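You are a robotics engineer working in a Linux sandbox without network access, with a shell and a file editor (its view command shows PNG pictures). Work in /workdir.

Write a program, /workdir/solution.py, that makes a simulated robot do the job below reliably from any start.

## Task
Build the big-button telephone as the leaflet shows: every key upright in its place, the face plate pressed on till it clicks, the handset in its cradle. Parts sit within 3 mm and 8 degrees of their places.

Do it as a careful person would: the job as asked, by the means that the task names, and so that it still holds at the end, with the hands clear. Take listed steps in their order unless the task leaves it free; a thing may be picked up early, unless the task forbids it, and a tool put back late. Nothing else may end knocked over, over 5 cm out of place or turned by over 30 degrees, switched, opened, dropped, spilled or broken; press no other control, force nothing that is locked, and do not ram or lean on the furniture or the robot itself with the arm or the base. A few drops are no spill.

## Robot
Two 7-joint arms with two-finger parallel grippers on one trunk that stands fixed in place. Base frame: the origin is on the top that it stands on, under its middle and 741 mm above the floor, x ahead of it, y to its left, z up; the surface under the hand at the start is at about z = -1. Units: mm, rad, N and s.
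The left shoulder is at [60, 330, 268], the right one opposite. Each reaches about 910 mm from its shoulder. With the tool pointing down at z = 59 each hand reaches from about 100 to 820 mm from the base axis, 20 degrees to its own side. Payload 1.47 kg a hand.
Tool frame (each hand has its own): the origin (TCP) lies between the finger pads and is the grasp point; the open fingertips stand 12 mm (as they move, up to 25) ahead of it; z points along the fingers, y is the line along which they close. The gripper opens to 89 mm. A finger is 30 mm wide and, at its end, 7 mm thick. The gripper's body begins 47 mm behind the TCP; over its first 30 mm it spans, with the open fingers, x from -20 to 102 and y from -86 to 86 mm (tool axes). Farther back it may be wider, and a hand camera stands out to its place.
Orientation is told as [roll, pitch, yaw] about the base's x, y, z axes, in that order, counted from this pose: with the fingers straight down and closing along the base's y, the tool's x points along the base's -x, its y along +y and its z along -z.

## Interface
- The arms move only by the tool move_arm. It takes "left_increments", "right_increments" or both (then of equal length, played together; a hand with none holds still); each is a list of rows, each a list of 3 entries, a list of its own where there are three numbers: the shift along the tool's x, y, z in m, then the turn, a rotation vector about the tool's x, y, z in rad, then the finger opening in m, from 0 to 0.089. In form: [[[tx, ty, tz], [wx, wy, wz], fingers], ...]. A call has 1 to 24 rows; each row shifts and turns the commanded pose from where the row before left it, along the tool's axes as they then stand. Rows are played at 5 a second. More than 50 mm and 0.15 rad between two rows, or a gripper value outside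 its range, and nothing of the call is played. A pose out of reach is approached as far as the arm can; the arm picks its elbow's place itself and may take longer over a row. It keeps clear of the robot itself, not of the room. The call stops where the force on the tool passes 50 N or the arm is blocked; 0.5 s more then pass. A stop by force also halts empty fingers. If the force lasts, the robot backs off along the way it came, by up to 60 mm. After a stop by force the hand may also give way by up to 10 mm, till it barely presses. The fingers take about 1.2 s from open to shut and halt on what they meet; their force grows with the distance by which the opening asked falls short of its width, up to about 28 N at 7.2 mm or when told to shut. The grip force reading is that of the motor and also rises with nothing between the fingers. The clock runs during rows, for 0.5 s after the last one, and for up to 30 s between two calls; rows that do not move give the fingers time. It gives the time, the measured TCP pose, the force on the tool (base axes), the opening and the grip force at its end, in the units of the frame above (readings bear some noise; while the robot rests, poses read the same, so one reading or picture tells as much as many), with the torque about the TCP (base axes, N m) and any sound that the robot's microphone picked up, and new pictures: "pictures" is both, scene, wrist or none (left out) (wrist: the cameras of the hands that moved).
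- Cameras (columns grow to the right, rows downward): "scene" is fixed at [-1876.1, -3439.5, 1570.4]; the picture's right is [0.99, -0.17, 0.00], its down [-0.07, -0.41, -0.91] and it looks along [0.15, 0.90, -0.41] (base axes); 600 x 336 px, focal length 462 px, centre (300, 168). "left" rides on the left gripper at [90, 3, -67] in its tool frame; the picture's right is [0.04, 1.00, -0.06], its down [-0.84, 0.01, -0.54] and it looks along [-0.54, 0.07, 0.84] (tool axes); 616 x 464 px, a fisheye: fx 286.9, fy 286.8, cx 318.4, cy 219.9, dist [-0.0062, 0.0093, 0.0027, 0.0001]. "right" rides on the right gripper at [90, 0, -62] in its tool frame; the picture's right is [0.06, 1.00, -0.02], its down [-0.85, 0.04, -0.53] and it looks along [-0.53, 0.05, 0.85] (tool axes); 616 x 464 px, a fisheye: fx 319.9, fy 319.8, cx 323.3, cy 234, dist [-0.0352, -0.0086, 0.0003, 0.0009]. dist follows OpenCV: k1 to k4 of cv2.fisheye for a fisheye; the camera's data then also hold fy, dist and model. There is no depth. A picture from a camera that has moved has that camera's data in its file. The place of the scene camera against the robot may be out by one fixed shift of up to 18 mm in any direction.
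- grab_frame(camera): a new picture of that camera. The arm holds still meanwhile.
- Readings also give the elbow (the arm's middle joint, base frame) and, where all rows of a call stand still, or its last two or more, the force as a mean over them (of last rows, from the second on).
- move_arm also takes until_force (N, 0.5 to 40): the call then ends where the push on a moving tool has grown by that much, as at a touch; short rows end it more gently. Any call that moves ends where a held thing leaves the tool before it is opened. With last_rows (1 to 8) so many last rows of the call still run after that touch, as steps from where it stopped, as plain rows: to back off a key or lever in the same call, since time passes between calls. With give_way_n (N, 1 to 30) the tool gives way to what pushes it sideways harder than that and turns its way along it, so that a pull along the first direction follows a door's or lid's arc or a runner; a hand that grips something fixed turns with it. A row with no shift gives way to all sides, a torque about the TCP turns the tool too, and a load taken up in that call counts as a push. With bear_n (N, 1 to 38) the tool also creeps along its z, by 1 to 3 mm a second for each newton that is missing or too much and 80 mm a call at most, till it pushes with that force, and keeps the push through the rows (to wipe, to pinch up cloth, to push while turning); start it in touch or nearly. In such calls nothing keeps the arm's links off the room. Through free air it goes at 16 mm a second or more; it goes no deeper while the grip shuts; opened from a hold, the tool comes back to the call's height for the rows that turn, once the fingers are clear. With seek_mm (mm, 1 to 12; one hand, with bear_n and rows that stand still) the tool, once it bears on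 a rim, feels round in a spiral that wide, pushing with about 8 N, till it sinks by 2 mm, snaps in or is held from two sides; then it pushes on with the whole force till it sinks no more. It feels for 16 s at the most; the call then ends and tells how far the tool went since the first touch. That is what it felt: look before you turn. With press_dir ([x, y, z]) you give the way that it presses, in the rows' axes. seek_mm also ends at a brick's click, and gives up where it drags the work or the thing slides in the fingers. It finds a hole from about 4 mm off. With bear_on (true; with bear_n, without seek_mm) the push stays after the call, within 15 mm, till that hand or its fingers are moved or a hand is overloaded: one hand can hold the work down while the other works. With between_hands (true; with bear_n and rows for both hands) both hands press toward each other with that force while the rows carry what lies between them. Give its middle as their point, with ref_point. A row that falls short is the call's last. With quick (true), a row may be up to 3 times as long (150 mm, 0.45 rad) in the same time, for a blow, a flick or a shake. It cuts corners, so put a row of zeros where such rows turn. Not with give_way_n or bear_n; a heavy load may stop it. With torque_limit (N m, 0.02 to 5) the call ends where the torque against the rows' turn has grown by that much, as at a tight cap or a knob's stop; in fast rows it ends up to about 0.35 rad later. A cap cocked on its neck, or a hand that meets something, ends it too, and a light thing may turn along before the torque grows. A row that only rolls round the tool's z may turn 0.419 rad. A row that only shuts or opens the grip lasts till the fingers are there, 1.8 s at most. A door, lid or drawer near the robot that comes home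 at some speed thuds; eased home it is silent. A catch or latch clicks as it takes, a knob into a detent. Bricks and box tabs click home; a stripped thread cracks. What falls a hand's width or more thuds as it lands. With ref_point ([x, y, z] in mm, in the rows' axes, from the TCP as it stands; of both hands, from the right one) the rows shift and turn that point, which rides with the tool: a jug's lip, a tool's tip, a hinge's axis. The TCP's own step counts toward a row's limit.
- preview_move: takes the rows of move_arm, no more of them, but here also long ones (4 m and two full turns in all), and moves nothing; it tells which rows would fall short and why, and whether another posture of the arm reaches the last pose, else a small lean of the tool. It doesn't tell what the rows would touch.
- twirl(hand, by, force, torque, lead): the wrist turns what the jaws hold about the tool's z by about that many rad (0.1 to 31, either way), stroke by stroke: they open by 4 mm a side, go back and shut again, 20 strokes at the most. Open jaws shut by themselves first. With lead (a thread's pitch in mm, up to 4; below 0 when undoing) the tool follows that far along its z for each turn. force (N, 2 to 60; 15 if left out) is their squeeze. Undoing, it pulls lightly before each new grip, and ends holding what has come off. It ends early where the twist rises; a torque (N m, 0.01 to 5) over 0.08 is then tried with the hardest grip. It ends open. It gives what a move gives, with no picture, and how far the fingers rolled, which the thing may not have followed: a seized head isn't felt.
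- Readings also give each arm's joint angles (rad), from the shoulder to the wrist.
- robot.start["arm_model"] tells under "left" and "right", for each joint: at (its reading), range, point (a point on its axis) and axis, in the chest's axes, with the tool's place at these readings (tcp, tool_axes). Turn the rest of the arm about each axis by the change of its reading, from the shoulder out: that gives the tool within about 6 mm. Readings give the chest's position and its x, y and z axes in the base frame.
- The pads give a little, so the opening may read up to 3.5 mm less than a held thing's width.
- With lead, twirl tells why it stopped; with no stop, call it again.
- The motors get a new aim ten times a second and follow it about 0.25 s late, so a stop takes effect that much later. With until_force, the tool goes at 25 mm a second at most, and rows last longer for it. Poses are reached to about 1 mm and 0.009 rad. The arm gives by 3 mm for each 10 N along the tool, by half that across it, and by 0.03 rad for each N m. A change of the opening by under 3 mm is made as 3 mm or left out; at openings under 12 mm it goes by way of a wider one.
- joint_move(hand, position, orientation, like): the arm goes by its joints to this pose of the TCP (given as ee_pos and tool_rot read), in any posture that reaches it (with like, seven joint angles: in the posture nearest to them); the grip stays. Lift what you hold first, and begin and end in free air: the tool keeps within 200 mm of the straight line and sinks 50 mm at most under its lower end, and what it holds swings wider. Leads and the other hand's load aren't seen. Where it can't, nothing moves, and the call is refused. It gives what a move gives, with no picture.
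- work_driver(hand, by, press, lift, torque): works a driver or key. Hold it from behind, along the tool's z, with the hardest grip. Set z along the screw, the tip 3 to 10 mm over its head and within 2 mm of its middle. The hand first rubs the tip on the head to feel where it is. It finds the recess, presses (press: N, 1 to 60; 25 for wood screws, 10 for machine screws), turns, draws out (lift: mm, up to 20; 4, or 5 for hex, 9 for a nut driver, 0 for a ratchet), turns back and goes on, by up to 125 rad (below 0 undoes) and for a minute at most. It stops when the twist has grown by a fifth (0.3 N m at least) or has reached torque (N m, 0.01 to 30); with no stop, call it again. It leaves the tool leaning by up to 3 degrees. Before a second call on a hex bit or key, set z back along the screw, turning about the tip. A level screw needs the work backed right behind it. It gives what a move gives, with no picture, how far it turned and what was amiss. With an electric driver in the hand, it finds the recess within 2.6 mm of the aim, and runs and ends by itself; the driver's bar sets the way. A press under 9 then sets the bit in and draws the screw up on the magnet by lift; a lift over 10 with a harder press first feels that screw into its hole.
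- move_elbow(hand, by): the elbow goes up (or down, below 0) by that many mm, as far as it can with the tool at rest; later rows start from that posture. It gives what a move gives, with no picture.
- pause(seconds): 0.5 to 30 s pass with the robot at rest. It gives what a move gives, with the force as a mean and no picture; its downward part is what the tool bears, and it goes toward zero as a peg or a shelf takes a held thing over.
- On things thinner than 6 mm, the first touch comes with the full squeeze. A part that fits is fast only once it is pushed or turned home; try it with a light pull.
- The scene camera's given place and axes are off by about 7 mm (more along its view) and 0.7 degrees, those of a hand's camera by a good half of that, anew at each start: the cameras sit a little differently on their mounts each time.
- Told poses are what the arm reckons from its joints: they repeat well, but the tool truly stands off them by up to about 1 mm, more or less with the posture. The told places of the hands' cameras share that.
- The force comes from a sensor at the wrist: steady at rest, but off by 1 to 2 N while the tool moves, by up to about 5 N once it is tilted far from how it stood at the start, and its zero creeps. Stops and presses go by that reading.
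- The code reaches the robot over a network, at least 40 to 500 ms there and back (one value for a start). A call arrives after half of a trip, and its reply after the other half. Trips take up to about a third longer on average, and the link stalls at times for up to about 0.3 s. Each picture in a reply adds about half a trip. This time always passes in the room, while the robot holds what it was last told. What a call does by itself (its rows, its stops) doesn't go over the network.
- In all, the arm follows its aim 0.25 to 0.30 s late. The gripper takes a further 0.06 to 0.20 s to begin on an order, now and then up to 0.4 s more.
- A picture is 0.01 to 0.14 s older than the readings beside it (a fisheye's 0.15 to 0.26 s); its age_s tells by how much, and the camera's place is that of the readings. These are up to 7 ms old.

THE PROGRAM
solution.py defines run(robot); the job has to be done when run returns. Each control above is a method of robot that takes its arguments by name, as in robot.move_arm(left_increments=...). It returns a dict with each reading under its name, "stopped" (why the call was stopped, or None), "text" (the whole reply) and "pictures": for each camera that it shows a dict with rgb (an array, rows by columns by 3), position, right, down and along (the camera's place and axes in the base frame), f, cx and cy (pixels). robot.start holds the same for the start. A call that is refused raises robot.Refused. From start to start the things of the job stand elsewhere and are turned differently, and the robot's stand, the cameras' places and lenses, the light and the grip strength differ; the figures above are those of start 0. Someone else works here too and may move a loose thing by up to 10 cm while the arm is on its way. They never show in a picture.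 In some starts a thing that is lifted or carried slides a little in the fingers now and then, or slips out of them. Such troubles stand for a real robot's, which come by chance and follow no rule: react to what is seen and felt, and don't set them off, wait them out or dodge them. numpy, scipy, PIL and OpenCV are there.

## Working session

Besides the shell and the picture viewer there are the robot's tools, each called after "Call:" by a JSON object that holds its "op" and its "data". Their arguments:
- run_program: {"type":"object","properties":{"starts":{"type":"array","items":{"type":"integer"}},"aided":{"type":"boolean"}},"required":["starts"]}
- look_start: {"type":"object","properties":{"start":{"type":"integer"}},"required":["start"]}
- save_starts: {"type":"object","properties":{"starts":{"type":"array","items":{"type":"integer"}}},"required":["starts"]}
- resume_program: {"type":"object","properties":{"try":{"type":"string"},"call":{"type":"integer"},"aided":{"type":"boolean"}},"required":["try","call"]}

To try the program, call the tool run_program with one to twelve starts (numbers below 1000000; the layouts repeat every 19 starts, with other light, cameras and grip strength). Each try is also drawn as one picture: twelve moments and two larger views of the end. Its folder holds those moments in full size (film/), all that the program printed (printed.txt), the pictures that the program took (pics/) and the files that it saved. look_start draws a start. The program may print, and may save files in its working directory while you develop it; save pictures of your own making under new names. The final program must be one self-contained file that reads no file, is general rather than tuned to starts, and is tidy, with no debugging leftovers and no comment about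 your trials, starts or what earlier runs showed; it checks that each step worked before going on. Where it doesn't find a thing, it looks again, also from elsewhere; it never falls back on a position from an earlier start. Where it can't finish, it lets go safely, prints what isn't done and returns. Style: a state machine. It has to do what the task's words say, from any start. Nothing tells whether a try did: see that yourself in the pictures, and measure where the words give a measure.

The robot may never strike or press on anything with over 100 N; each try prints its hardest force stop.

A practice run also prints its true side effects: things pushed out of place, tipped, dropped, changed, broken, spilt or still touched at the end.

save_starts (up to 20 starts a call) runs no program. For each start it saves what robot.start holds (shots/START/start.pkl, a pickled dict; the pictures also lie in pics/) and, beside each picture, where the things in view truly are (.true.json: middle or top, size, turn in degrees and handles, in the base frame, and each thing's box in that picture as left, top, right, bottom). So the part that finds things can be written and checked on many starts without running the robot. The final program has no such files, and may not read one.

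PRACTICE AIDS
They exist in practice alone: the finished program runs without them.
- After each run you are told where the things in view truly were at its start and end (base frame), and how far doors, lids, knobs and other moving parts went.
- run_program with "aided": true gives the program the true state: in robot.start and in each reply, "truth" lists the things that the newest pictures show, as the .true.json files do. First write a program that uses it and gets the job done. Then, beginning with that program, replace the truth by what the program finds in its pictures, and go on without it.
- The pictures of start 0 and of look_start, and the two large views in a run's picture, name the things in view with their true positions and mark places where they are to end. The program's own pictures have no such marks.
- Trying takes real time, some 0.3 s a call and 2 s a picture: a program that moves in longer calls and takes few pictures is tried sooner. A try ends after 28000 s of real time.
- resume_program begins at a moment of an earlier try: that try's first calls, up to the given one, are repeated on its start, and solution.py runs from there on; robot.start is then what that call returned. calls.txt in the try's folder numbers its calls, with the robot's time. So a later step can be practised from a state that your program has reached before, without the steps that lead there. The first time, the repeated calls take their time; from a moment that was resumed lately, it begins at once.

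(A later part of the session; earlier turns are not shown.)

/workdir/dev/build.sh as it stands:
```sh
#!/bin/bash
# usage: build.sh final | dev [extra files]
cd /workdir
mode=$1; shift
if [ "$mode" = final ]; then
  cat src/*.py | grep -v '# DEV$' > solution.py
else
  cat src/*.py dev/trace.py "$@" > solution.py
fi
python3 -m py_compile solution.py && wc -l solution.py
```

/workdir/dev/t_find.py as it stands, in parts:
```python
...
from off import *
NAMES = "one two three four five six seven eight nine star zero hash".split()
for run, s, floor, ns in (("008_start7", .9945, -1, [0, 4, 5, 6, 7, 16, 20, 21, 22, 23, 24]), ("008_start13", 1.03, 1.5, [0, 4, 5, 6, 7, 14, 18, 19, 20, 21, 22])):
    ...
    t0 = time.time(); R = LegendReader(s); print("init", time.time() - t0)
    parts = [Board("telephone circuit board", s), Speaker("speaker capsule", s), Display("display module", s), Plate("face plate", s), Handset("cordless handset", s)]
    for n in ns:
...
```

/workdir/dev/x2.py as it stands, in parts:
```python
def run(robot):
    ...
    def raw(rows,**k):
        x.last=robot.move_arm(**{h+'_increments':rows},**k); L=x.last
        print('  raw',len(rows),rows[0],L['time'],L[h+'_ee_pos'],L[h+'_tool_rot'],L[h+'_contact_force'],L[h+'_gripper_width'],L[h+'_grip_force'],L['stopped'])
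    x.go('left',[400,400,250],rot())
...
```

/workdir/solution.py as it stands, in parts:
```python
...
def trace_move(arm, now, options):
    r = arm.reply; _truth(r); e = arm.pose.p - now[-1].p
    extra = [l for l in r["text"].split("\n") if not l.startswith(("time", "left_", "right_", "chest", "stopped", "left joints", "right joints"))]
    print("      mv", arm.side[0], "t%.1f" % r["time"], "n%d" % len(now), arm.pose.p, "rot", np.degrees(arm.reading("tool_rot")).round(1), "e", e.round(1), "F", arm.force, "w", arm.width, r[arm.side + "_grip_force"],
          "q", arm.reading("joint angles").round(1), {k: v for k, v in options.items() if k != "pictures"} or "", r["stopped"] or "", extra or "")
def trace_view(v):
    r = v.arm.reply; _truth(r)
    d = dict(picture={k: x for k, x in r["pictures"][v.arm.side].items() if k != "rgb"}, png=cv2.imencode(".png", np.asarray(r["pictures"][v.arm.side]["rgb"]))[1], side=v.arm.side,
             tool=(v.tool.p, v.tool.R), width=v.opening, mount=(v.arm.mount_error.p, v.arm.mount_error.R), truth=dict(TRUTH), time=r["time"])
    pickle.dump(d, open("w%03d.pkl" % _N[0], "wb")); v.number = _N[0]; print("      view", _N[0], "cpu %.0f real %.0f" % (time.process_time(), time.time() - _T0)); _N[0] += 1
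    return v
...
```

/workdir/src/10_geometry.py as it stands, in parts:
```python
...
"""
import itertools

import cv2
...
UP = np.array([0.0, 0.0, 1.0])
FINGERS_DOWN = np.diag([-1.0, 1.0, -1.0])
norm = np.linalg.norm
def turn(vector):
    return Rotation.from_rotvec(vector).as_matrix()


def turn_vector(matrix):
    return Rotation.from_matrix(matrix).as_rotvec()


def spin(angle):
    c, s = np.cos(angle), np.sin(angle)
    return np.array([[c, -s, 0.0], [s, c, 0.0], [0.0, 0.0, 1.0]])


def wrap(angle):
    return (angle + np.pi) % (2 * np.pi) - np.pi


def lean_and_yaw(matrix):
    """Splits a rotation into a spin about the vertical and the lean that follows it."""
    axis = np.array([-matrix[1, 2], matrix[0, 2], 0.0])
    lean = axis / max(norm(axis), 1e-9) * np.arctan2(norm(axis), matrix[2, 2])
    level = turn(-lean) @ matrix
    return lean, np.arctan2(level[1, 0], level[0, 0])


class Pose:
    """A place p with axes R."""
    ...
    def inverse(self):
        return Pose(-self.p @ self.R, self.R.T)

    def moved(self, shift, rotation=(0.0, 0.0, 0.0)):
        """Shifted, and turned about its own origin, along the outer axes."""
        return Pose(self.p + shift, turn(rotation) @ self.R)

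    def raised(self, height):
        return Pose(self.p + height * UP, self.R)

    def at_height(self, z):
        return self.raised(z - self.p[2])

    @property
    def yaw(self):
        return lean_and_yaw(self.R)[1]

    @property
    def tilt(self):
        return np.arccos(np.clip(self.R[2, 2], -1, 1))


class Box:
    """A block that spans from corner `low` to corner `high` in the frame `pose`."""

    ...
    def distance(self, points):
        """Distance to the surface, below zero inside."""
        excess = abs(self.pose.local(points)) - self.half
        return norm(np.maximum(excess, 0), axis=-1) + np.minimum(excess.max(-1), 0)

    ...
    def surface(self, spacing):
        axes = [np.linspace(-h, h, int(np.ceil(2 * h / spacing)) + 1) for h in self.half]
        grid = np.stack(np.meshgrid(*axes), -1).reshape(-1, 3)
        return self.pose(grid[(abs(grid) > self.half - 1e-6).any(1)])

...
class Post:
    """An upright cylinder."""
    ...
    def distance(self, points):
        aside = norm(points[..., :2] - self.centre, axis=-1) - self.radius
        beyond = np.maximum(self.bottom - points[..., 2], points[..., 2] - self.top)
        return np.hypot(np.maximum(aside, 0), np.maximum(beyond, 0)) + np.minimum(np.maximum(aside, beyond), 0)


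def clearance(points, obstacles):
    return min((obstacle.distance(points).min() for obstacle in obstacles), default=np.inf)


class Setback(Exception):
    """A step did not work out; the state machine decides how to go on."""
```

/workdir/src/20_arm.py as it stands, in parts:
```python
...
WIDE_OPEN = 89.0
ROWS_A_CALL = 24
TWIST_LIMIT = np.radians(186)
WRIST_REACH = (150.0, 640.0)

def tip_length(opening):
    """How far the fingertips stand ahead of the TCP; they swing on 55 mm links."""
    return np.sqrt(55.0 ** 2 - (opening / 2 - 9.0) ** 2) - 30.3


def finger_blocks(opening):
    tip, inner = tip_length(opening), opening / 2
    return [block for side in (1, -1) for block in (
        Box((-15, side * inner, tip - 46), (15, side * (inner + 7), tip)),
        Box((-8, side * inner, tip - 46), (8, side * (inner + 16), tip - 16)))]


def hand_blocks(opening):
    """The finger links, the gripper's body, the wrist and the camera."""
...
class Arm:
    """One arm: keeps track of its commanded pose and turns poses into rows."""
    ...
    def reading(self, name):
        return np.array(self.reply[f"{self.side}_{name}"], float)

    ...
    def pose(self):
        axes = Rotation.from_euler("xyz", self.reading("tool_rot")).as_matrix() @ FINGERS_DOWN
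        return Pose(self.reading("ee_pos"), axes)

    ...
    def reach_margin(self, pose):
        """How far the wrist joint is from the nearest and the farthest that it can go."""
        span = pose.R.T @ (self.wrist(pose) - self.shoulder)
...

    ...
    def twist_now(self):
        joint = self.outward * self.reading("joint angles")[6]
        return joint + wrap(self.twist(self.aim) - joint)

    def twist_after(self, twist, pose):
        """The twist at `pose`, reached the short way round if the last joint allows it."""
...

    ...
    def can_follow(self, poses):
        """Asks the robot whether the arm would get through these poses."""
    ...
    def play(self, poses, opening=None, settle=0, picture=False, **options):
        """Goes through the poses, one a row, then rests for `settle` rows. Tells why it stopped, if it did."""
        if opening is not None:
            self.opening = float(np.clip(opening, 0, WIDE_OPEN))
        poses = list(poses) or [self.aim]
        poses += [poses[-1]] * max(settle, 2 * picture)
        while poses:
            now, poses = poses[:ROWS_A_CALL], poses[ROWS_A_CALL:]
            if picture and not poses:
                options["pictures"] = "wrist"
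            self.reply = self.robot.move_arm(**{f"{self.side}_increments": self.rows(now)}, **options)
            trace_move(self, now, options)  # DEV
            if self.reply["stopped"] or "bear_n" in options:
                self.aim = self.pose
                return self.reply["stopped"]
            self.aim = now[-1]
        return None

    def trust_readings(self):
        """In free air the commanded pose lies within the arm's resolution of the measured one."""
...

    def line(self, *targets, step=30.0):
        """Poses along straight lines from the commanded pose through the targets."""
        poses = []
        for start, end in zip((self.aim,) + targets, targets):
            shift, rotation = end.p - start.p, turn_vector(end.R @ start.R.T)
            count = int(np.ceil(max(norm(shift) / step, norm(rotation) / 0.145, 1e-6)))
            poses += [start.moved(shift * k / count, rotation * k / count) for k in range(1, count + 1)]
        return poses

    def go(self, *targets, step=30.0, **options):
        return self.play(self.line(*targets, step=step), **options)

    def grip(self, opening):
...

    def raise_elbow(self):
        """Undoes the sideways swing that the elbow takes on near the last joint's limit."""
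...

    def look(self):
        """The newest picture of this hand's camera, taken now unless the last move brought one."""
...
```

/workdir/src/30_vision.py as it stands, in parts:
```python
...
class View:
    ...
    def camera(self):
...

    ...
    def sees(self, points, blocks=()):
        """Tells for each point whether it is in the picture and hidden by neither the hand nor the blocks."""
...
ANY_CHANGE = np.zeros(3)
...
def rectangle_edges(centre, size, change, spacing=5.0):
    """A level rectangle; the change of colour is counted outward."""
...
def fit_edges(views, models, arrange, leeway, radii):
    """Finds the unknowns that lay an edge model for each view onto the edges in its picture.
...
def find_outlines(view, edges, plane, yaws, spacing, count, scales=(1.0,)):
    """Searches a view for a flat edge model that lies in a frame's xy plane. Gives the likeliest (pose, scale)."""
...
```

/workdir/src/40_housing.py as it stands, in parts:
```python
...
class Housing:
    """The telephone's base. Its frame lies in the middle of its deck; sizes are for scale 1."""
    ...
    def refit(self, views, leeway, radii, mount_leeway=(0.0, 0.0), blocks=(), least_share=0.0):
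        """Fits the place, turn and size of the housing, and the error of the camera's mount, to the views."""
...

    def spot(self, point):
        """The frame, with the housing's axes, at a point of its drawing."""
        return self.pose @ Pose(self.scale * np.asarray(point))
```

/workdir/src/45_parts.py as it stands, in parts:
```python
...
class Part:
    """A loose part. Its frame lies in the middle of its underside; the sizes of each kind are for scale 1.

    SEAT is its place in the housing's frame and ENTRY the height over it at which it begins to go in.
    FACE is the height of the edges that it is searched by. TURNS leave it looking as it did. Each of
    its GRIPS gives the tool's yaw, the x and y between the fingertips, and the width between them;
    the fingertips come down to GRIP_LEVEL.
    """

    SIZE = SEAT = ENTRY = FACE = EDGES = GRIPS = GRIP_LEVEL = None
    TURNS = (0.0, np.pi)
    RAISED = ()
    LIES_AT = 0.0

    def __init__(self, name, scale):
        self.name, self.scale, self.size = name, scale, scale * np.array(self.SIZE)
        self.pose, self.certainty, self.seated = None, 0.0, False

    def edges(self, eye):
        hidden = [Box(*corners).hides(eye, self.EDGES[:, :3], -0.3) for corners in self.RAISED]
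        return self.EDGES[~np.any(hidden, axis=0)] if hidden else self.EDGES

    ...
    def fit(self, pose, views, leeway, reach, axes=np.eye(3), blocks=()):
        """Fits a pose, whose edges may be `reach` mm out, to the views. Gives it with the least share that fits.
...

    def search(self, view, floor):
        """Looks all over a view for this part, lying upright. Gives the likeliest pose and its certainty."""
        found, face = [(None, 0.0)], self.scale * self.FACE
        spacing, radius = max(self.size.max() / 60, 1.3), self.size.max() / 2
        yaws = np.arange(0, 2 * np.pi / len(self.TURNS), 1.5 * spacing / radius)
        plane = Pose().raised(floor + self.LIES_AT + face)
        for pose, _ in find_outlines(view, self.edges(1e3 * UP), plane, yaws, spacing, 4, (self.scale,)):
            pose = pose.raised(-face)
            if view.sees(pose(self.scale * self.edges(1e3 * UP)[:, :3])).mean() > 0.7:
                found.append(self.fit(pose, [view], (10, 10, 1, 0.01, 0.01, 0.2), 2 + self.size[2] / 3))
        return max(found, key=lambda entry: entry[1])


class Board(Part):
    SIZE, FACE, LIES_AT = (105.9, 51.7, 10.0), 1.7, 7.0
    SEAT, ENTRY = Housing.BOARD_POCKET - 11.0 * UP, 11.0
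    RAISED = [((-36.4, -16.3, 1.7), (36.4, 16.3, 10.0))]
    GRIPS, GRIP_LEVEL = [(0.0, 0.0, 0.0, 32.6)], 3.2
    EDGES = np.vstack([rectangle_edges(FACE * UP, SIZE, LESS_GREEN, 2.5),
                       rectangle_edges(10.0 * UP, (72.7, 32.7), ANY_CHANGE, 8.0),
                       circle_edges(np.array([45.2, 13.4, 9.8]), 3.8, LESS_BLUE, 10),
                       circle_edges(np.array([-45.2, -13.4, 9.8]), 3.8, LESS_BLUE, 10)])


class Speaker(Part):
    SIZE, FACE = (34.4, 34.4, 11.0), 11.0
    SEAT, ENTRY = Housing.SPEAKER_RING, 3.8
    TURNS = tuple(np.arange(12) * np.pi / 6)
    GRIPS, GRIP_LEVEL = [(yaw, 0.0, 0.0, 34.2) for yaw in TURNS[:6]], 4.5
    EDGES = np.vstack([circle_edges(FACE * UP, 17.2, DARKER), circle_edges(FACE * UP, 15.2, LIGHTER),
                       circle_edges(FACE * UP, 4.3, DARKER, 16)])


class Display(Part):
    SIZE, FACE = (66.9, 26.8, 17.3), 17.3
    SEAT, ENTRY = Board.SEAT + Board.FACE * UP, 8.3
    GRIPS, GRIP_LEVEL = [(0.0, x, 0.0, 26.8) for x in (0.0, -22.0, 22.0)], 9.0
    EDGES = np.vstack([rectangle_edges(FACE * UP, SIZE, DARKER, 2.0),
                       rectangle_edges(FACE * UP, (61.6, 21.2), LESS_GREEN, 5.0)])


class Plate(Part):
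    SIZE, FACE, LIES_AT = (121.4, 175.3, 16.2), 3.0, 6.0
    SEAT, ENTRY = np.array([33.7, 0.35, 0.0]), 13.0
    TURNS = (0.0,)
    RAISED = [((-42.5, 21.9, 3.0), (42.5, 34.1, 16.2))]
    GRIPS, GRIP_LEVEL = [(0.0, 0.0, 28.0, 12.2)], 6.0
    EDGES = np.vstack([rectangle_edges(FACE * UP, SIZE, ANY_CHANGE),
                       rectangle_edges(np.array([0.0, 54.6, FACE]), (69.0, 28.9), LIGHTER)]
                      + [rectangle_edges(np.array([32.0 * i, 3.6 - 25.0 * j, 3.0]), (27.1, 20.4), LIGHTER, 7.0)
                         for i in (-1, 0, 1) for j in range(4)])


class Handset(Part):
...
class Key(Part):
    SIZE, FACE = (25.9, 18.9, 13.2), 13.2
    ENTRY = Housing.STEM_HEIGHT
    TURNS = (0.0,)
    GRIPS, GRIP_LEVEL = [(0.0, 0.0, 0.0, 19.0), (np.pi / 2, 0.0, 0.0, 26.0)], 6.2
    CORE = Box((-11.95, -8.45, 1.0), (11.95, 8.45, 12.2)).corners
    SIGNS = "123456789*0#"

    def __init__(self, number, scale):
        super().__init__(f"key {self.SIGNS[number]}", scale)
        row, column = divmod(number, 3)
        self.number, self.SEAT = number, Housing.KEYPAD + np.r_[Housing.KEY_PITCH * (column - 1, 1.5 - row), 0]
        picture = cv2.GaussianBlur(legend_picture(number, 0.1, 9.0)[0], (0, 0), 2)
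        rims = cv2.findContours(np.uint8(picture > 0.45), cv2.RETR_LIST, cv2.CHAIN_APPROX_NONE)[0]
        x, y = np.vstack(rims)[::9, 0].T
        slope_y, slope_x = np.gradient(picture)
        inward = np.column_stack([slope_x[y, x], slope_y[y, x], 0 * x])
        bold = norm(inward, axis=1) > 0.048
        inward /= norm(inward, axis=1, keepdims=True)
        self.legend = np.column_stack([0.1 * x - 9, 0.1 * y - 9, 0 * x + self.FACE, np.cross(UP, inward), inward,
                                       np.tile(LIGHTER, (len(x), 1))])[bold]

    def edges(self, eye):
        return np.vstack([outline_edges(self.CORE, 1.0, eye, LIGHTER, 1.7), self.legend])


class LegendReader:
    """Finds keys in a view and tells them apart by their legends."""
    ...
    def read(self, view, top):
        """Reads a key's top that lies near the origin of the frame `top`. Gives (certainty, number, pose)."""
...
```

```bash
cd /workdir; cat > src/50_bench.py <<'EOF'


# --------------------------------------------------------------------------- the work place

class Leaflet:
    """The leaflet on its easel behind the housing, which the hands have to keep clear of."""

    SIZE, SLOPE = (412.0, 297.0), turn((np.radians(59), 0.0, 0.0))
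    EDGES = rectangle_edges(np.zeros(3), SIZE, ANY_CHANGE)
    LINES = np.vstack([rectangle_edges(np.array([0.0, -14.5, 0.0]), size, ANY_CHANGE)
                       for size in ((133.0, 257.0), (398.0, 85.5))])

    @classmethod
    def find(cls, view, housing):
        """Gives the room that it takes up; all of the room behind the housing if it does not show."""
        plane = housing.pose @ Pose((0.0, 290.0, 100.0), cls.SLOPE)
        (rough, scale), = find_outlines(view, np.vstack([cls.EDGES, cls.LINES]), plane, np.radians(np.arange(-6, 7)),
                                        3.0, 1, np.arange(0.9, 1.11, 0.025))
        rough = Pose(rough.p, plane.R)

        def arrange(unknowns):
            return rough.moved(unknowns[:3], unknowns[3] * UP), scale + unknowns[4], [view.camera]

        edges = cls.EDGES[view.sees(rough(scale * cls.EDGES[:, :3]))]
        unknowns, (share,) = fit_edges([view], [edges], arrange, (8, 8, 8, 0.1, 0.02), (12, 8, 5, 3, 2))
        pose, scale, _ = arrange(unknowns)
        eye, foot = view.camera.p, pose((0.0, -scale * cls.SIZE[1] / 2, 0.0))
        stretch = (housing.floor - 6 - eye[2]) / (foot[2] - eye[2])
        pose, (x, y) = Pose(eye + stretch * (pose.p - eye), pose.R), stretch * scale * np.array(cls.SIZE) / 2 + 3
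        trace("leaflet %.2f" % share, pose((0, -y + 3, 0)), "%.1f" % np.degrees(pose.yaw), round(2 * x - 6))  # DEV
        if share < 0.4:
            return Box((-900, -200, -200), (900, 160, 10), plane)
        return Box((-x, -y, -200), (x, y, 2), pose)


class Bench:
    """What is known of the housing, the parts and the things round them."""

    def __init__(self, arms):
        self.fixtures = [Post((0, 0), 62, -30, 100), Post((0, 0), 25, 100, 900)]
        for arm in arms:
            self.fixtures += [Post(arm.shoulder, 55, 0, 330), Post(arm.shoulder, 65, 0, 20),
                              Box((-76, -76, -30), (76, 76, 2), Pose(arm.shoulder).at_height(0))]
        self.housing = self.reader = None
        self.parts, self.keys = [], []

    def lay_out(self):
        """Makes the parts, in the leaflet's order, at the housing's scale."""
        scale = self.housing.scale
        self.reader = LegendReader(scale)
        self.keys = [Key(number, scale) for number in range(12)]
        self.parts = [Board("circuit board", scale), Speaker("speaker", scale), Display("display", scale), *self.keys,
                      Plate("face plate", scale), Handset("handset", scale)]

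    def seat(self, part):
        return self.housing.spot(part.SEAT)

    def seated_blocks(self, but=None):
        return [block for part in self.parts if part.seated and part is not but for block in part.blocks(self.seat(part))]

    def low_obstacles(self, but):
        """The housing with its brackets and all parts but one."""
        x, y, z = self.housing.scale * Housing.SIZE * (0.5, 0.5, 1)
        loose = [part for part in self.parts if part.pose and not part.seated and part is not but]
        return ([Box((-x, -y, -z), (x, y, 0), self.housing.pose), Box((-x - 9, -y - 9, -z), (x + 9, y + 9, 8 - z), self.housing.pose)]
                + self.seated_blocks(but) + [block for part in loose for block in part.blocks(part.pose)])

    def notice_keys(self, view, floor):
        """Notes where the loose keys lie that can be read in a view."""
        for certainty, number, pose in sorted(self.reader.search(view, floor), key=lambda reading: reading[0]):
            key = self.keys[number]
            if certainty > max(0.84, key.certainty - 0.04) and not key.seated:
                pose, share = key.fit(pose, [view], (3, 3, 1, 0.03, 0.03, 0.2), 2.0)
                if share > 0.7:
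                    self.note(key, pose, certainty)

    def notice(self, view, parts, floor):
        """Searches a view for these parts, lying at about the height `floor`."""
        if any(part in self.keys for part in parts):
            self.notice_keys(view, floor)
        for part in parts:
            if part not in self.keys:
                pose, certainty = part.search(view, floor)
                if certainty > 0.8:
                    self.note(part, pose, certainty)

    def note(self, part, pose, certainty):
        for other in self.parts:
            if other is not part and other.pose and norm((other.pose.p - pose.p)[:2]) < 10:
                other.forget()
        trace("note", part.name, pose, "%.2f" % certainty) if not part.pose or norm(part.pose.p - pose.p) > 6 else None  # DEV
        part.pose, part.certainty = pose, certainty
EOF
cat > src/60_pilot.py <<'EOF'


# --------------------------------------------------------------------------- planning

CRUISE_HEIGHT = 52.0
HUBS = [(), ((290.0, 0.0),), ((330.0, 170.0),), ((330.0, -170.0),), ((200.0, 110.0),), ((200.0, -110.0),)]


@functools.lru_cache(maxsize=None)
def hand_points(opening):
    """Points all over the hand, in the tool's frame."""
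    return np.vstack([block.surface(5.0) for block in finger_blocks(opening)]
                     + [block.surface(18.0) for block in hand_blocks(opening)])


def tool_axes(yaw, lean=0.0):
    """Fingers down, leaning about the line along which they close; above zero this lifts the camera."""
    return spin(yaw) @ turn((0.0, lean, 0.0)) @ FINGERS_DOWN


class Grasp:
    """A way to hold a part: `held` is the part's pose in the tool's frame."""

    def __init__(self, arm, part, held, width, opening):
        self.arm, self.part, self.held, self.width, self.opening = arm, part, held, width, opening

    def tool_for(self, pose):
        """Where the tool is when the part has this pose."""
        return pose @ self.held.inverse()

    @property
    def lean(self):
        return np.pi - self.held.tilt

    def points(self):
        return np.vstack([hand_points(round(self.width))] + [block.surface(18.0) for block in self.part.blocks(self.held)])


class Planner:
    """Chooses ways and grasps that the arms can follow and that keep clear of what is on the bench."""

    LEANS = (0.0, 0.18, -0.18, 0.35, -0.35, 0.5, -0.5, 0.7)

    def __init__(self, bench):
        self.bench = bench

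    def aloft(self, pose, points):
        """The pose, raised until the points pass over all that lies on the table."""
        floor = self.bench.housing.floor if self.bench.housing else 0.0
        return pose.raised(max(0.0, floor + CRUISE_HEIGHT - pose(points)[:, 2].min()))

    def is_free(self, arm, pose, points, margin=6.0):
        return arm.reach_margin(pose) > 0 and clearance(pose(points), self.bench.fixtures) > margin

    def sweep(self, arm, start, end, hubs):
        """Poses from start to end by way of the hubs, with the last joint turning evenly."""
        corners = np.array([start.p, *[(x, y, (start.p[2] + end.p[2]) / 2) for x, y in hubs], end.p])
        lengths = np.r_[0, np.cumsum(norm(np.diff(corners, axis=0), axis=1) + 1e-6)]
        (lean, yaw), (last_lean, _) = lean_and_yaw(start.R @ FINGERS_DOWN), lean_and_yaw(end.R @ FINGERS_DOWN)
        twist = arm.twist_after(arm.twist_now(), end) - arm.twist_now()

        def pose_at(share):
            place = [np.interp(share * lengths[-1], lengths, values) for values in corners.T]
            leaning = turn(lean + share * (last_lean - lean))
            swing = wrap(arm.heading(Pose(place, leaning @ FINGERS_DOWN)) - arm.heading(start))
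            return Pose(place, leaning @ tool_axes(yaw + swing + share * twist))

        shares = np.linspace(0, 1, 25)
        fine = [pose_at(share) for share in shares]
        rows = np.r_[0, np.cumsum([max(norm(b.p - a.p) / 40, norm(turn_vector(b.R @ a.R.T)) / 0.135, 1e-6)
                                   for a, b in zip(fine, fine[1:])])]
        return [pose_at(share) for share in np.interp(np.linspace(0, rows[-1], int(rows[-1]) + 2), rows, shares)]

    def route(self, arm, target, points):
        """The poses of a way to the target for a tool with these points, or None."""
        start, end = self.aloft(arm.aim, points), self.aloft(target, points)
        margin = min(6.0, *(clearance(pose(points), self.bench.fixtures) - 1 for pose in (start, end)))
        previews = 0
        for extra, hubs in itertools.product((0.0, 70.0, 220.0), HUBS):
            way = [self.aloft(pose.raised(-extra), points).raised(extra) for pose in self.sweep(arm, start, end, hubs)]
            if all(self.is_free(arm, pose, points, margin) for pose in way[1:]):
                poses = arm.line(*way, target, step=45.0)
                if arm.can_follow(poses):
                    return poses
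                previews += 1
                if previews == 3:
                    break
        return None

    def placings(self, grasp, twist):
        """The part's poses in its seat that the arm can give it, the one with the least turning first."""
        arm, found = grasp.arm, []
        for yaw in grasp.part.TURNS:
            tool = grasp.tool_for(self.bench.seat(grasp.part) @ Pose(R=spin(yaw)))
            if abs(arm.twist(tool)) < EASY_TWIST and self.is_free(arm, tool, hand_points(round(grasp.width))):
                found.append((abs(arm.twist(tool) - twist), yaw))
        return sorted(found)

    def grasps(self, part, arms, busy_arm):
        """The ways to take a part from where it lies, the best first."""
        pose, found = part.pose, []
        ground = min(block.corners[:, 2].min() for block in part.blocks(pose))
        near = [block for block in self.bench.low_obstacles(part) if block.distance(pose.p) < 170]
        near.append(Box((-300, -300, -50), (300, 300, -1), Pose(pose.p).at_height(ground)))
        for (yaw, x, y, width), flip, lean in itertools.product(part.GRIPS, (0.0, np.pi), self.LEANS):
            width *= part.scale
            knuckle = part.scale * np.array([x, y, part.GRIP_LEVEL]) + 15 * (np.cos(lean) + abs(np.sin(lean))) * UP
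            held = (Pose(knuckle, tool_axes(yaw + flip, lean)) @ Pose((0, 0, 15 - tip_length(width)))).inverse()
            tool = pose @ held.inverse()
            able = [arm for arm in arms if arm.reach_margin(tool) > 0 and abs(arm.twist(tool)) < EASY_TWIST]
            if not able:
                continue
            room, opening = max((min(clearance(tool(hand_points(round(width + gap))), near), 0.2 * gap), round(width + gap))
                                for gap in (16, 11, 7))
            points = tool(hand_points(opening))
            if room < -3 or clearance(points, self.bench.fixtures) < 4:
                continue
            far_out = max(0, abs(points[:, 1]).max() - 520, points[:, 0].max() - 700)
            cost = 2 * (3.2 - room) + 15 * (room < 0.5) + 12 * abs(lean) + far_out / 10
            cost += norm(np.subtract((x, y), part.GRIPS[0][1:3])) / 5
            for arm in able:
                grasp, twist = Grasp(arm, part, held, width, opening), arm.twist(tool)
                placings = self.placings(grasp, twist)
                turning = abs(twist - arm.twist_now()) + (placings[0][0] if placings else 20) + 4 * max(0, abs(twist) - 2.6)
                strain = max(0, 25 - arm.reach_margin(tool)) / 8
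                found.append((cost + 0.4 * turning + strain + 1.5 * (arm is not busy_arm), grasp))
        return [grasp for _, grasp in sorted(found, key=lambda entry: entry[0])]

    def viewpoints(self, grasp):
        """Poses like that of a grasp, from which the camera looks down on the part."""
        part, arm = grasp.part, grasp.arm
        tool = grasp.tool_for(part.pose)
        offset = (tool @ arm.camera_in_tool).p - part.pose.p
        length = abs(grasp.held.R[0]) @ part.size
        for share in (max(0.0, 0.85 - length / 180), 0.3, 0.0):
            pose = tool.moved(np.r_[-share * offset[:2], 115 + part.size[2] + part.size.max() / 4 - offset[2]])
            pose = self.aloft(pose, hand_points(grasp.opening))
            if self.is_free(arm, pose, hand_points(grasp.opening)):
                yield pose

    def resting_places(self, grasp):
        """Poses on free spots of the mat in which the held part could be put down, the handiest first."""
        arm, part, housing, found = grasp.arm, grasp.part, self.bench.housing, []
        obstacles, radius = self.bench.low_obstacles(part) + self.bench.fixtures, norm(part.size[:2]) / 2
        for x, y in itertools.product(np.arange(-330.0, 400.0, 25.0), np.arange(-105.0, 170.0, 25.0)):
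            spot = housing.spot((x, y, -Housing.SIZE[2]))
            room = min(clearance(spot.p + 6 * UP, obstacles), 20 - housing.mat.distance(spot.p)) - radius
            if room < -0.4 * radius:
                continue
            for yaw in np.arange(8) * np.pi / 4:
                pose = spot @ Pose(R=spin(yaw))
                tool = grasp.tool_for(pose)
                if arm.reach_margin(tool) > 15 and abs(arm.twist(tool)) < 2.6 and norm((spot.p - arm.shoulder)[:2]) > 270:
                    cost = norm(tool.p - arm.aim.p) / 100 + abs(arm.twist(tool) - arm.twist_now()) - min(room, 30) / 6
                    found.append((cost, pose))
        for _, pose in sorted(found, key=lambda entry: entry[0]):
            if clearance(grasp.tool_for(pose)(grasp.points()), obstacles) > 8:
                yield pose
EOF
cat > src/70_machine.py <<'EOF'


# --------------------------------------------------------------------------- the state machine

class State(enum.Enum):
    SURVEY = "survey"
    CHOOSE = "choose"
    SEARCH = "search"
    INSPECT = "inspect"
    PICK = "pick"
    ALIGN = "align"
    INSERT = "insert"
    PRESS = "press"
    CHECK = "check"
    SET_ASIDE = "set_aside"
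    WITHDRAW = "withdraw"
    DONE = "done"


class Builder:
    """Each state is a method that does one step and gives the state that follows."""

    MOST_SETBACKS = 10
    LOOKOUTS = [(270, -90), (430, -60), (430, -310), (260, -320), (120, -150), (120, 130), (430, 180), (270, 400),
                (430, 430), (20, -170), (20, 170), (200, -480)]

    def __init__(self, robot):
        self.robot = robot
        self.arms = [Arm(robot, "left"), Arm(robot, "right")]
        self.bench = Bench(self.arms)
        self.planner = Planner(self.bench)
        self.arm = self.arms[1]
        self.part = self.grasp = self.close_up = self.target = self.last_seen = None
        self.holding = False
        self.setbacks = collections.Counter()
        self.visits = collections.Counter()

    def run(self, state=State.SURVEY):
        while state is not State.DONE:
            state = trace_state(self, state)  # DEV
            try:
                state = getattr(self, state.value)()
            except (Setback, self.robot.Refused) as setback:
                state = self.recover(state, setback)

    def recover(self, state, setback):
        print(f"{self.part.name if self.part else 'housing'}, {state.value}: {setback}")
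        self.setbacks[self.part] += 1
        self.holding = self.holding and self.arm.width > self.grasp.width - 4
        if state is State.WITHDRAW:
            return State.DONE
        if self.setbacks[self.part] > self.MOST_SETBACKS + self.holding:
            return State.WITHDRAW
        if self.holding:
            return State.SET_ASIDE
        return State.SURVEY if self.part is None else State.INSPECT

    # ----- moves that the states share

    def travel(self, *targets, **options):
        """Takes the working hand to the first of the targets that there is a way to."""
        points = self.grasp.points() if self.holding else hand_points(round(max(self.arm.opening, options.get("opening", 0))))
        for target in targets:
            poses = self.planner.route(self.arm, target, points)
            if poses:
                self.follow(poses, **options)
                return True
        return False

    def follow(self, poses, **options):
        """Plays poses that lie in free air."""
        stopped = self.arm.play(poses, **options)
        if self.holding:
            self.last_seen = self.arm.pose(self.grasp.held.p)
        if stopped:
            raise Setback(stopped)
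        self.arm.trust_readings()

    def park(self):
        arm = self.arm
        if not self.travel(*(Pose((x, 460 * arm.outward, 330), tool_axes(0.8 * arm.outward)) for x in (330, 380))):
            raise Setback("no way to park the hand")
        arm.raise_elbow()

    def use(self, arm):
        if arm is not self.arm:
            self.park()
            self.arm = arm

    def look_from(self, eye, *attitudes):
        """A view with the camera at `eye`, in the first (yaw, lean) that the working arm can take up, or None."""
        poses = [Pose(eye, tool_axes(*attitude)) @ Pose(-self.arm.camera_in_tool.p) for attitude in attitudes]
        poses = [pose for pose in poses if self.planner.is_free(self.arm, pose, hand_points(WIDE_OPEN), 12.0)]
        return self.arm.look() if self.travel(*poses[:3], opening=WIDE_OPEN, picture=True) else None

    def look_down_at(self, spot, height):
        """A view from above a spot, with either hand, or None."""
        for arm in sorted(self.arms, key=lambda arm: -arm.outward * spot[1] - 150 * (arm is self.arm)):
            self.use(arm)
            heading = np.arctan2(spot[1] - arm.shoulder[1], spot[0] - arm.shoulder[0])
            attitudes = [(heading + arm.outward * aside, lean) for lean in (0.35, 0.55) for aside in (0.5, 1.1, 1.8, 2.8, -0.8)]
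            view = self.look_from((spot[0], spot[1], self.bench.housing.floor + height), *attitudes)
            if view:
                return view
        return None

    def refit_housing(self, view):
        """The housing has some play in its brackets, and each posture of an arm sees it a little differently."""
        blocks = self.bench.seated_blocks() + (self.part.blocks(view.tool @ self.grasp.held) if self.holding else [])
        before = self.bench.housing.pose  # DEV
        share = self.bench.housing.refit([view], (2, 2, 0.5, 0.02, 1e-5), (8, 4, 2, 2), blocks=blocks, least_share=0.5)
        trace("refit %.2f" % share, self.bench.housing.pose, self.bench.housing.pose.p - before.p)  # DEV
        return share >= 0.5

    # ----- states

    def survey(self):
        """Finds the housing and the leaflet, learns how each camera sits, and notes the parts in view."""
        bench, overviews, scales = self.bench, [], []
        for arm in self.arms:
            self.use(arm)
            side, shift = arm.outward, 40 * spin(2.4 * self.setbacks[None])[0] * min(self.setbacks[None], 2)
            view = self.look_from(np.array([290.0, 40 + 150 * side, 400.0]) + shift, (0.2 * side, 0.25))
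            housing = view and Housing.find(view)
            if not housing:
                raise Setback("the housing does not show")
            bench.housing, views = housing, [view]
            for yaw, lean, back, height in ((0.0, 0.5, 0, 150), (1.4 * side, -0.2, 110, 130), (2.8 * side, 0.15, 60, 140)):
                views.append(self.look_from(housing.pose.p + spin(yaw) @ (-back, 0, height), (yaw, lean), (yaw + 0.3 * side, lean)))
            share = housing.refit(list(filter(None, views)), (10, 10, 10, 0.05, 0.05), (30, 20, 12, 8, 4, 2, 2), (4, 0.01), least_share=0.55)
            trace("CAL %.2f" % share, housing.pose, "%.4f" % housing.scale, arm.mount_error.p, turn_vector(arm.mount_error.R) * 100)  # DEV
            if share < 0.55 or not all(views):
                raise Setback("the views of the housing do not agree")
            overviews.append(view)
            scales.append(housing.scale)
        view = self.look_from(housing.pose((0, 10, 320)), (housing.pose.yaw + np.pi / 2, -0.45), (housing.pose.yaw + 1.3, -0.45))
        if not view:
            raise Setback("no view of the leaflet")
        bench.fixtures.append(Leaflet.find(view, housing))
        housing.scale = np.mean(scales)
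        bench.lay_out()
        for view in overviews[::-1]:
            bench.notice(view, [part for part in bench.parts if not part.pose and part not in bench.keys], housing.floor)
        return State.CHOOSE

    def choose(self):
        self.part = next((part for part in self.bench.parts if not part.seated), None)
        self.last_seen = None
        return State.INSPECT if self.part else State.WITHDRAW

    def search(self):
        """Looks for the part where it was last seen, then from the lookouts all over the table."""
        bench, part = self.bench, self.part
        spots = sorted(self.LOOKOUTS, key=lambda spot: self.visits[spot])
        if self.last_seen is not None:
            spots = [tuple(self.last_seen[:2])] + sorted(spots, key=lambda spot: norm(self.last_seen[:2] - spot))
        for spot in spots:
            view = self.look_down_at(spot + 30 * spin(2.4 * self.visits[spot])[0, :2], 225)
            self.visits[spot] += 1
            if view:
                bench.notice(view, [other for other in bench.parts if not other.pose and not other.seated], bench.housing.floor)
                if part.pose:
                    return State.INSPECT
        self.setbacks[part] += 3
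        raise Setback("not found")

    def inspect(self):
        """Looks at the part from close by, with the hand turned as it will take it."""
        part, bench = self.part, self.bench
        if not part.pose:
            return State.SEARCH
        self.last_seen = part.pose.p
        for grasp in self.planner.grasps(part, self.arms, self.arm)[:8]:
            self.use(grasp.arm)
            if self.travel(*self.planner.viewpoints(grasp), opening=grasp.opening, picture=True):
                break
        else:
            part.forget()
            raise Setback("out of reach")
        self.close_up, expected = self.arm.look(), part.pose
        part.forget()
        bench.notice_keys(self.close_up, expected.p[2] if part in bench.keys else bench.housing.floor)
        if part not in bench.keys:
            pose, share = part.fit(expected, [self.close_up], (6, 6, 4, 0.08, 0.08, 0.1), 7.0)
            trace("inspect %.2f" % share, pose)  # DEV
            if share > 0.7:
                bench.note(part, pose, share)
        if not part.pose:
            raise Setback("not where it was")
        return State.PICK if norm(part.pose.p - expected.p) < 30 else State.INSPECT

    def pick(self):
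        """Measures the part once more from just above it, and takes it."""
        part, arm = self.part, self.arm
        for grasp in self.planner.grasps(part, [arm], arm)[:6]:
            tool = grasp.tool_for(part.pose)
            above = tool.raised(part.size[2] - part.GRIP_LEVEL + 14)
            way = self.planner.route(arm, above, hand_points(grasp.opening))
            if way and arm.can_follow(way + [tool]):
                break
        else:
            raise Setback("no way to take it")
        self.follow(way, opening=grasp.opening, picture=True)
        pose, share = part.fit(part.pose, [self.close_up, arm.look()], (5, 5, 6, 0.2, 0.2, 0.1), 6.0)
        trace("pick %.2f" % share, pose, "lean %.2f open %d" % (grasp.lean, grasp.opening), trace_error(part, pose))  # DEV
        if share < 0.55:
            raise Setback("it has moved")
        part.pose, self.grasp, tool = pose, grasp, grasp.tool_for(pose)
        self.follow(arm.line(tool.at_height(max(arm.aim.p[2], tool.p[2] + 12))))
        if arm.go(tool, step=8.0, until_force=5.0):
            if arm.pose.p[2] - tool.p[2] > part.size[2] - part.GRIP_LEVEL - 3.5:
                raise Setback("the fingers met something")
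            arm.go(arm.aim.raised(1.5))
        arm.grip(0.0)
        if abs(arm.width - grasp.width + 0.5) > 3.0:
            arm.grip(grasp.opening)
            raise Setback("the fingers did not close on it as they should")
        grasp.held = squared(arm.pose.inverse() @ pose, grasp.held)
        self.holding = True
        self.follow(arm.line(arm.aim.raised(14), step=7.0))
        return State.ALIGN if grasp.lean < 0.25 else State.SET_ASIDE

    def measure_hold(self, view):
        """Sees how the part sits between the fingers now."""
        grasp = self.grasp
        pose, share = self.part.fit(view.tool @ grasp.held, [view], (2, 0.3, 1, 0.01, 0.1, 0.02), 4.0, view.tool.R)
        held = view.tool.inverse() @ pose
        trace("hold %.2f" % share, "d", held.p - grasp.held.p, "deg", np.degrees(turn_vector(held.R @ grasp.held.R.T)), trace_error(self.part, pose))  # DEV
        if share < 0.5:
            raise Setback("it does not sit in the fingers as it did")
        grasp.held = held

    def align(self):
        """Carries the part over its seat and measures it against the housing there."""
        part, arm, grasp = self.part, self.arm, self.grasp
        for _, yaw in self.planner.placings(grasp, arm.twist_now()):
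            above = (self.bench.seat(part) @ Pose(R=spin(yaw))).at_height(self.bench.housing.pose.p[2] + 22)
            if self.travel(grasp.tool_for(above), picture=True):
                break
        else:
            raise Setback("held so, it cannot be brought to its seat")
        view = arm.look()
        self.measure_hold(view)
        self.refit_housing(view)
        self.target = grasp.tool_for(self.bench.seat(part) @ Pose(R=spin(yaw)))
        return State.INSERT

    def insert(self):
        """Lowers the part into its seat as far as the fingers have room, and lets go."""
        part, arm, grasp, target = self.part, self.arm, self.grasp, self.target
        entry, fingers = part.scale * part.ENTRY, hand_points(round(grasp.width))
        neighbours = self.bench.seated_blocks() if part in self.bench.keys else []
        rest = next(height for height in np.arange(0, 20, 0.25) if clearance(target.raised(height)(fingers), neighbours) > 0.5)
        if entry - rest < 2.0:
            raise Setback("held too deep to go in beside its neighbours")

        def height():
            return arm.pose.p[2] - target.p[2]

        self.follow(arm.line(target.at_height(arm.aim.p[2]), target.raised(entry + 4), step=12.0), settle=1)
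        for _ in range(2):
            if arm.correct(target.raised(entry + 4)):
                self.follow([arm.aim_for_correction], settle=1)
        trace("over", (arm.pose @ grasp.held).p - (target @ grasp.held).p, np.degrees(turn_vector(arm.pose.R @ target.R.T)), "entry %.1f rest %.1f" % (entry, rest))  # DEV
        bottom = target.p[2] + (rest or -4.0)
        arm.go(arm.aim.at_height(bottom), step=3.0, until_force=5.0)
        trace("height %.1f" % height(), arm.force)  # DEV
        if height() > max(entry - 2.0, rest + 1.0):
            arm.play([], settle=2, bear_n=6.0, seek_mm=3.0, press_dir=(-UP @ arm.aim.R).tolist())
            trace("height after seek %.1f" % height(), arm.force, arm.pose.p - target.p)  # DEV
        if height() > max(entry - 2.0, rest + 1.0):
            arm.go(arm.aim.raised(12), step=6.0)
            raise Setback("it does not go in")
        self.let_go()
        return State.PRESS

    def let_go(self):
        arm = self.arm
        arm.grip(self.grasp.width + 4)
        self.holding, self.part.pose = False, arm.pose @ self.grasp.held
        self.follow(arm.line(arm.aim.raised(self.part.size[2] - self.part.GRIP_LEVEL + 5), step=8.0))

    def press(self):
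        """Pushes the part home with the fingertips."""
        part, arm = self.part, self.arm
        if part.PRESS:
            spot, opening, force = part.PRESS
            top = self.bench.seat(part)(part.scale * np.array(spot))
            home = Pose(top + tip_length(opening) * UP, tool_axes(Pose(R=arm.aim.R @ FINGERS_DOWN).yaw))
            self.follow(arm.line(home.at_height(arm.aim.p[2])), opening=opening, settle=2)
            arm.go(home.raised(-16), step=3.0, until_force=4)  # DEV
            trace("touch %.1f" % (arm.pose.p[2] - home.p[2]), arm.force)  # DEV
            for force in (10, 20, 36):  # DEV
                arm.play([], settle=4, bear_n=force)  # DEV
                trace("bear", force, "%.1f" % (arm.pose.p[2] - home.p[2]), arm.force)  # DEV
            arm.go(arm.aim.raised(15), step=15.0)
        return State.CHECK

    def check(self):
        """Sees whether the part sits in its place."""
        part, arm = self.part, self.arm
        self.follow(arm.line(arm.aim.at_height(self.bench.housing.pose.p[2] + 75)), opening=60.0, picture=True)
        view = arm.look()
        part.seated = True
        self.refit_housing(view)
        seat = self.bench.seat(part)
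        pose, share = part.fit(seat, [view], (2, 2, 2, 0.1, 0.1, 0.1), 3.0)
        trace("check %.2f" % share, seat.inverse() @ pose, trace_error(part, seat))  # DEV
        return State.CHOOSE

    def set_aside(self):
        """Puts the part down on a free spot of the mat, to take it anew."""
        arm, grasp = self.arm, self.grasp
        for pose in itertools.islice(self.planner.resting_places(grasp), 6):
            if self.travel(grasp.tool_for(pose.raised(22))):
                arm.go(grasp.tool_for(pose.raised(-12)), step=4.0, until_force=3.0)
                self.let_go()
                return State.INSPECT
        raise Setback("no free spot to put it down")

    def withdraw(self):
        for part in self.bench.parts:
            if not part.seated:
                print(f"Not done: the {part.name} is not in its place.")
        self.park()
        return State.DONE


def run(robot):
    Builder(robot).run()
EOF
python3 - <<'EOF'
def sub(f, a, b):
    s = open(f).read(); assert a in s, (f, a); open(f, "w").write(s.replace(a, b, 1))
sub("src/10_geometry.py", "import itertools\n", "import collections\nimport enum\nimport functools\nimport itertools\n")
sub("src/20_arm.py", "TWIST_LIMIT = np.radians(186)\n", "TWIST_LIMIT, EASY_TWIST = np.radians(186), np.radians(172)\n")
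sub("src/20_arm.py", "count = int(np.ceil(max(norm(shift) / step, norm(rotation) / 0.145, 1e-6)))", "count = int(np.ceil(max(norm(shift) / step, norm(rotation) / 0.145) - 1e-4))")
sub("src/20_arm.py", "        return poses\n\n    def go", "        return poses or [self.aim]\n\n    def go")
sub("src/20_arm.py", "    def line(self", '''    def correction(self, target):
        """The aim that takes up what the tool is off a target by more than the arm's resolution, or None."""
        shift, rotation = (target.p - self.pose.p) * (1, 1, 0), turn_vector(target.R @ self.pose.R.T)
        shift, rotation = shift * (abs(shift) > 0.6), rotation * (abs(rotation) > 0.0055)
        return self.aim.moved(shift, rotation) if shift.any() or rotation.any() else None

    def line(self''')
sub("src/70_machine.py", '''            if arm.correct(target.raised(entry + 4)):
                self.follow([arm.aim_for_correction], settle=1)
''', '''            if arm.correction(target):
                self.follow([arm.correction(target)], settle=1)
''')
sub("src/40_housing.py", "    def spot(self", '''    @property
    def floor(self):
        """The height of the mat that the housing stands on."""
        return self.pose.p[2] - self.scale * self.SIZE[2]

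    @property
    def mat(self):
        """The room over and under the mat, whose brackets hold the housing."""
        return Box(self.scale * np.array([-389, -134, -900]), self.scale * np.array([456, 193, 900]), self.pose)

    def spot(self''')
sub("src/45_parts.py", "    def edges(self, eye):\n        hidden", '''    def forget(self):
        self.pose, self.certainty = None, 0.0

    def edges(self, eye):
        hidden''')
sub("src/45_parts.py", "GRIPS = GRIP_LEVEL = None", "GRIPS = GRIP_LEVEL = PRESS = None")
sub("src/45_parts.py", "32.6)], 3.2\n", "32.6)], 3.2\n    PRESS = (0.0, 0.0, 10.0), 23.0, 20.0\n")
sub("src/45_parts.py", "TURNS[:6]], 4.5\n", "TURNS[:6]], 4.5\n    PRESS = (0.0, 0.0, FACE), 22.0, 20.0\n")
sub("src/45_parts.py", "22.0)], 9.0\n", "22.0)], 9.5\n    PRESS = (0.0, 0.0, FACE), 16.0, 20.0\n")
sub("src/45_parts.py", "12.2)], 6.0\n", "12.2)], 6.0\n    PRESS = (0.0, 28.0, 16.2), 0.0, 38.0\n")
sub("src/45_parts.py", "26.0)], 6.2\n", "26.0)], 6.2\n    PRESS = (0.0, 0.0, FACE), 0.0, 30.0\n")
EOF
cat > dev/trace.py <<'EOF'


# DEV-ONLY tracing
import pickle, time, sys, io, base64, zlib
np.set_printoptions(precision=2, suppress=True, linewidth=220)
_N = [0]; _T0 = time.time(); TRUTH = {}; FRESH = {}; CALLS = [0]; STOP_AT = None
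TRUE_NAME = dict(zip(["key " + c for c in "123456789*0#"], [n + " keycap" for n in "one two three four five six seven eight nine star zero hash".split()]))
TRUE_NAME.update({"circuit board": "telephone circuit board", "speaker": "speaker capsule", "display": "display module", "face plate": "face plate", "handset": "cordless handset"})
def trace(*a): print("   ", *a)
def _truth(r):
    if r.get("pictures"):
        FRESH.clear()
        for t in r.get("truth") or []: TRUTH[t["name"]] = FRESH[t["name"]] = t
def trace_error(part, pose):
    t = FRESH.get(TRUE_NAME[part.name])
    if not t or "yaw" not in t: return ""
    return "TRUE-est %s yaw %.0f tilt %.0f" % ((t["centre"] - pose(part.size * (0, 0, .5))).round(1), np.degrees(wrap(np.radians(t["yaw"]) - pose.yaw)), t["tilt"])
def trace_move(arm, now, options):
    r = arm.reply; _truth(r); e = arm.pose.p - now[-1].p
    extra = [l for l in r["text"].split("\n") if not l.startswith(("time", "left_", "right_", "chest", "stopped", "left joints", "right joints"))]
    print("      mv", arm.side[0], "t%.1f" % r["time"], "n%d" % len(now), arm.pose.p, "rot", np.degrees(arm.reading("tool_rot")).round(1), "e", e.round(1), "F", arm.force, "w", arm.width, r[arm.side + "_grip_force"],
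          "q", arm.reading("joint angles").round(1), {k: v for k, v in options.items() if k not in ("pictures", "press_dir")} or "", r["stopped"] or "", extra or "")
def trace_view(v):
    r = v.arm.reply; _truth(r)
    d = dict(picture={k: x for k, x in r["pictures"][v.arm.side].items() if k != "rgb"}, png=cv2.imencode(".png", np.asarray(r["pictures"][v.arm.side]["rgb"]))[1], side=v.arm.side,
             tool=(v.tool.p, v.tool.R), width=v.opening, mount=(v.arm.mount_error.p, v.arm.mount_error.R), truth=dict(TRUTH), time=r["time"])
    pickle.dump(d, open("w%03d.pkl" % _N[0], "wb")); v.number = _N[0]; print("      view", _N[0]); _N[0] += 1
    return v
def _p(P): return None if P is None else (P.p.tolist(), P.R.tolist())
def snapshot(b, state):
    B = b.bench; g = b.grasp
    return dict(state=state.value, arm=b.arms.index(b.arm), arms=[(_p(a.aim), a.opening, _p(a.mount_error), _p(a.camera_in_tool), a.shoulder.tolist()) for a in b.arms],
                housing=(_p(B.housing.pose), float(B.housing.scale)), leaflet=(_p(B.fixtures[-1].pose), B.fixtures[-1].half.tolist()),
                parts=[(_p(p.pose), float(p.certainty), p.seated) for p in B.parts], part=B.parts.index(b.part) if b.part else None, holding=bool(b.holding), target=_p(b.target),
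                grasp=g and (_p(g.held), float(g.width), float(g.opening)), last_seen=None if b.last_seen is None else b.last_seen.tolist())
def restore(b, d):
    P = lambda x: None if x is None else Pose(*x); B = b.bench
    for a, (aim, o, m, c, s) in zip(b.arms, d["arms"]): a.aim, a.opening, a.mount_error, a.camera_in_tool = P(aim), o, P(m), P(c)
    b.arm = b.arms[d["arm"]]; B.housing = Housing(P(d["housing"][0]), d["housing"][1]); B.lay_out()
    h = np.array(d["leaflet"][1]); B.fixtures.append(Box(-h, h, P(d["leaflet"][0])))
    for p, (pose, c, s) in zip(B.parts, d["parts"]): p.pose, p.certainty, p.seated = P(pose), c, s
    b.part = None if d["part"] is None else B.parts[d["part"]]; b.holding = d["holding"]; b.target = P(d["target"])
    b.last_seen = None if d["last_seen"] is None else np.array(d["last_seen"])
    if d["grasp"] and b.part: b.grasp = Grasp(b.arm, b.part, P(d["grasp"][0]), *d["grasp"][1:])
    return State(d["state"])
def trace_state(b, state):
    t = max(a.reply["time"] for a in b.arms)
    print("##", state.value, b.part.name if b.part else "", "t%.1f cpu %.0f real %.0f" % (t, time.process_time(), time.time() - _T0))
    if b.bench.parts: open("states.txt", "a").write(repr((t, snapshot(b, state))) + "\n")
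    return HOOK(b, state)
def HOOK(b, state): return state
def run(robot):
    _truth(robot.start)
    try: MAIN(robot)
    finally:
        pickle.dump(dict(truth=TRUTH), open("end.pkl", "wb")); print(" " * 3200)
def MAIN(robot): Builder(robot).run()
EOF
cat > dev/log.sh <<'EOF'
#!/bin/bash
# log.sh RUN [grep -E pattern] : printout without the moves
grep -vE "^ *$" /workdir/runs/$1/printed.txt | grep -vE "^      (mv|view)" | grep -E "${2:-.}" | cut -c1-${3:-170}
EOF
chmod +x dev/log.sh; dev/build.sh dev
```

```text
1461 solution.py
```

```bash
cd /workdir; cat > dev/ed.py <<'EOF'
import glob
def sub(f, a, b):
    f = glob.glob(f"/workdir/src/{f}*.py")[0] if not f.endswith(".py") else f
    s = open(f).read(); assert s.count(a) == 1, (f, s.count(a), a); open(f, "w").write(s.replace(a, b, 1))
def between(f, a, b, new):
    """replaces from the start of a up to the start of b"""
    f = glob.glob(f"/workdir/src/{f}*.py")[0] if not f.endswith(".py") else f
    s = open(f).read(); i = s.index(a); j = s.index(b, i + 1) if b else len(s); open(f, "w").write(s[:i] + new + s[j:])
EOF
PYTHONPATH=dev python3 - <<'EOF'
from ed import *
sub("60", "    def points(self):", '''    def close_on(self, pose):
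        """The fingers, closing on a part that lay at this pose, have centred it and turned it square to them."""
        change = self.arm.pose.inverse() @ pose @ self.held.inverse()
        pads = (tip_length(self.width) - 4) * UP
        pitch = turn(turn_vector(change.R) * (0, 1, 0))
        self.held = Pose(change(pads) * (1, 0, 1), pitch) @ Pose(-pads) @ self.held

    def points(self):''')
sub("70", "        grasp.held = squared(arm.pose.inverse() @ pose, grasp.held)\n", "        grasp.close_on(pose)\n")
sub("70", '''        pose, share = part.fit(part.pose, [self.close_up, arm.look()], (5, 5, 6, 0.2, 0.2, 0.1), 6.0)
''', '''        pose, share = part.measure([self.close_up, arm.look()])
''')
sub("45", "    def search(self, view, floor):\n        \"\"\"Looks all", '''    def measure(self, views):
        """Where the part lies by two views. A tilt too small to be told from none is taken for none."""
        pose, share = self.fit(self.pose, views, (5, 5, 6, 0.2, 0.2, 0.1), 6.0)
        trace("free %.2f" % share, pose)  # DEV
        if pose.tilt * self.size.max() < 2.4:
            face = Pose().raised(self.scale * self.FACE)
            level = Pose(pose(face.p), spin(pose.yaw)) @ face.inverse()
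            return self.fit(level, views, (5, 5, 6, 1e-5, 1e-5, 0.1), 1.0)
        return pose, share

    def search(self, view, floor):
        """Looks all''')
EOF
dev/build.sh dev
```

```text
1478 solution.py
```

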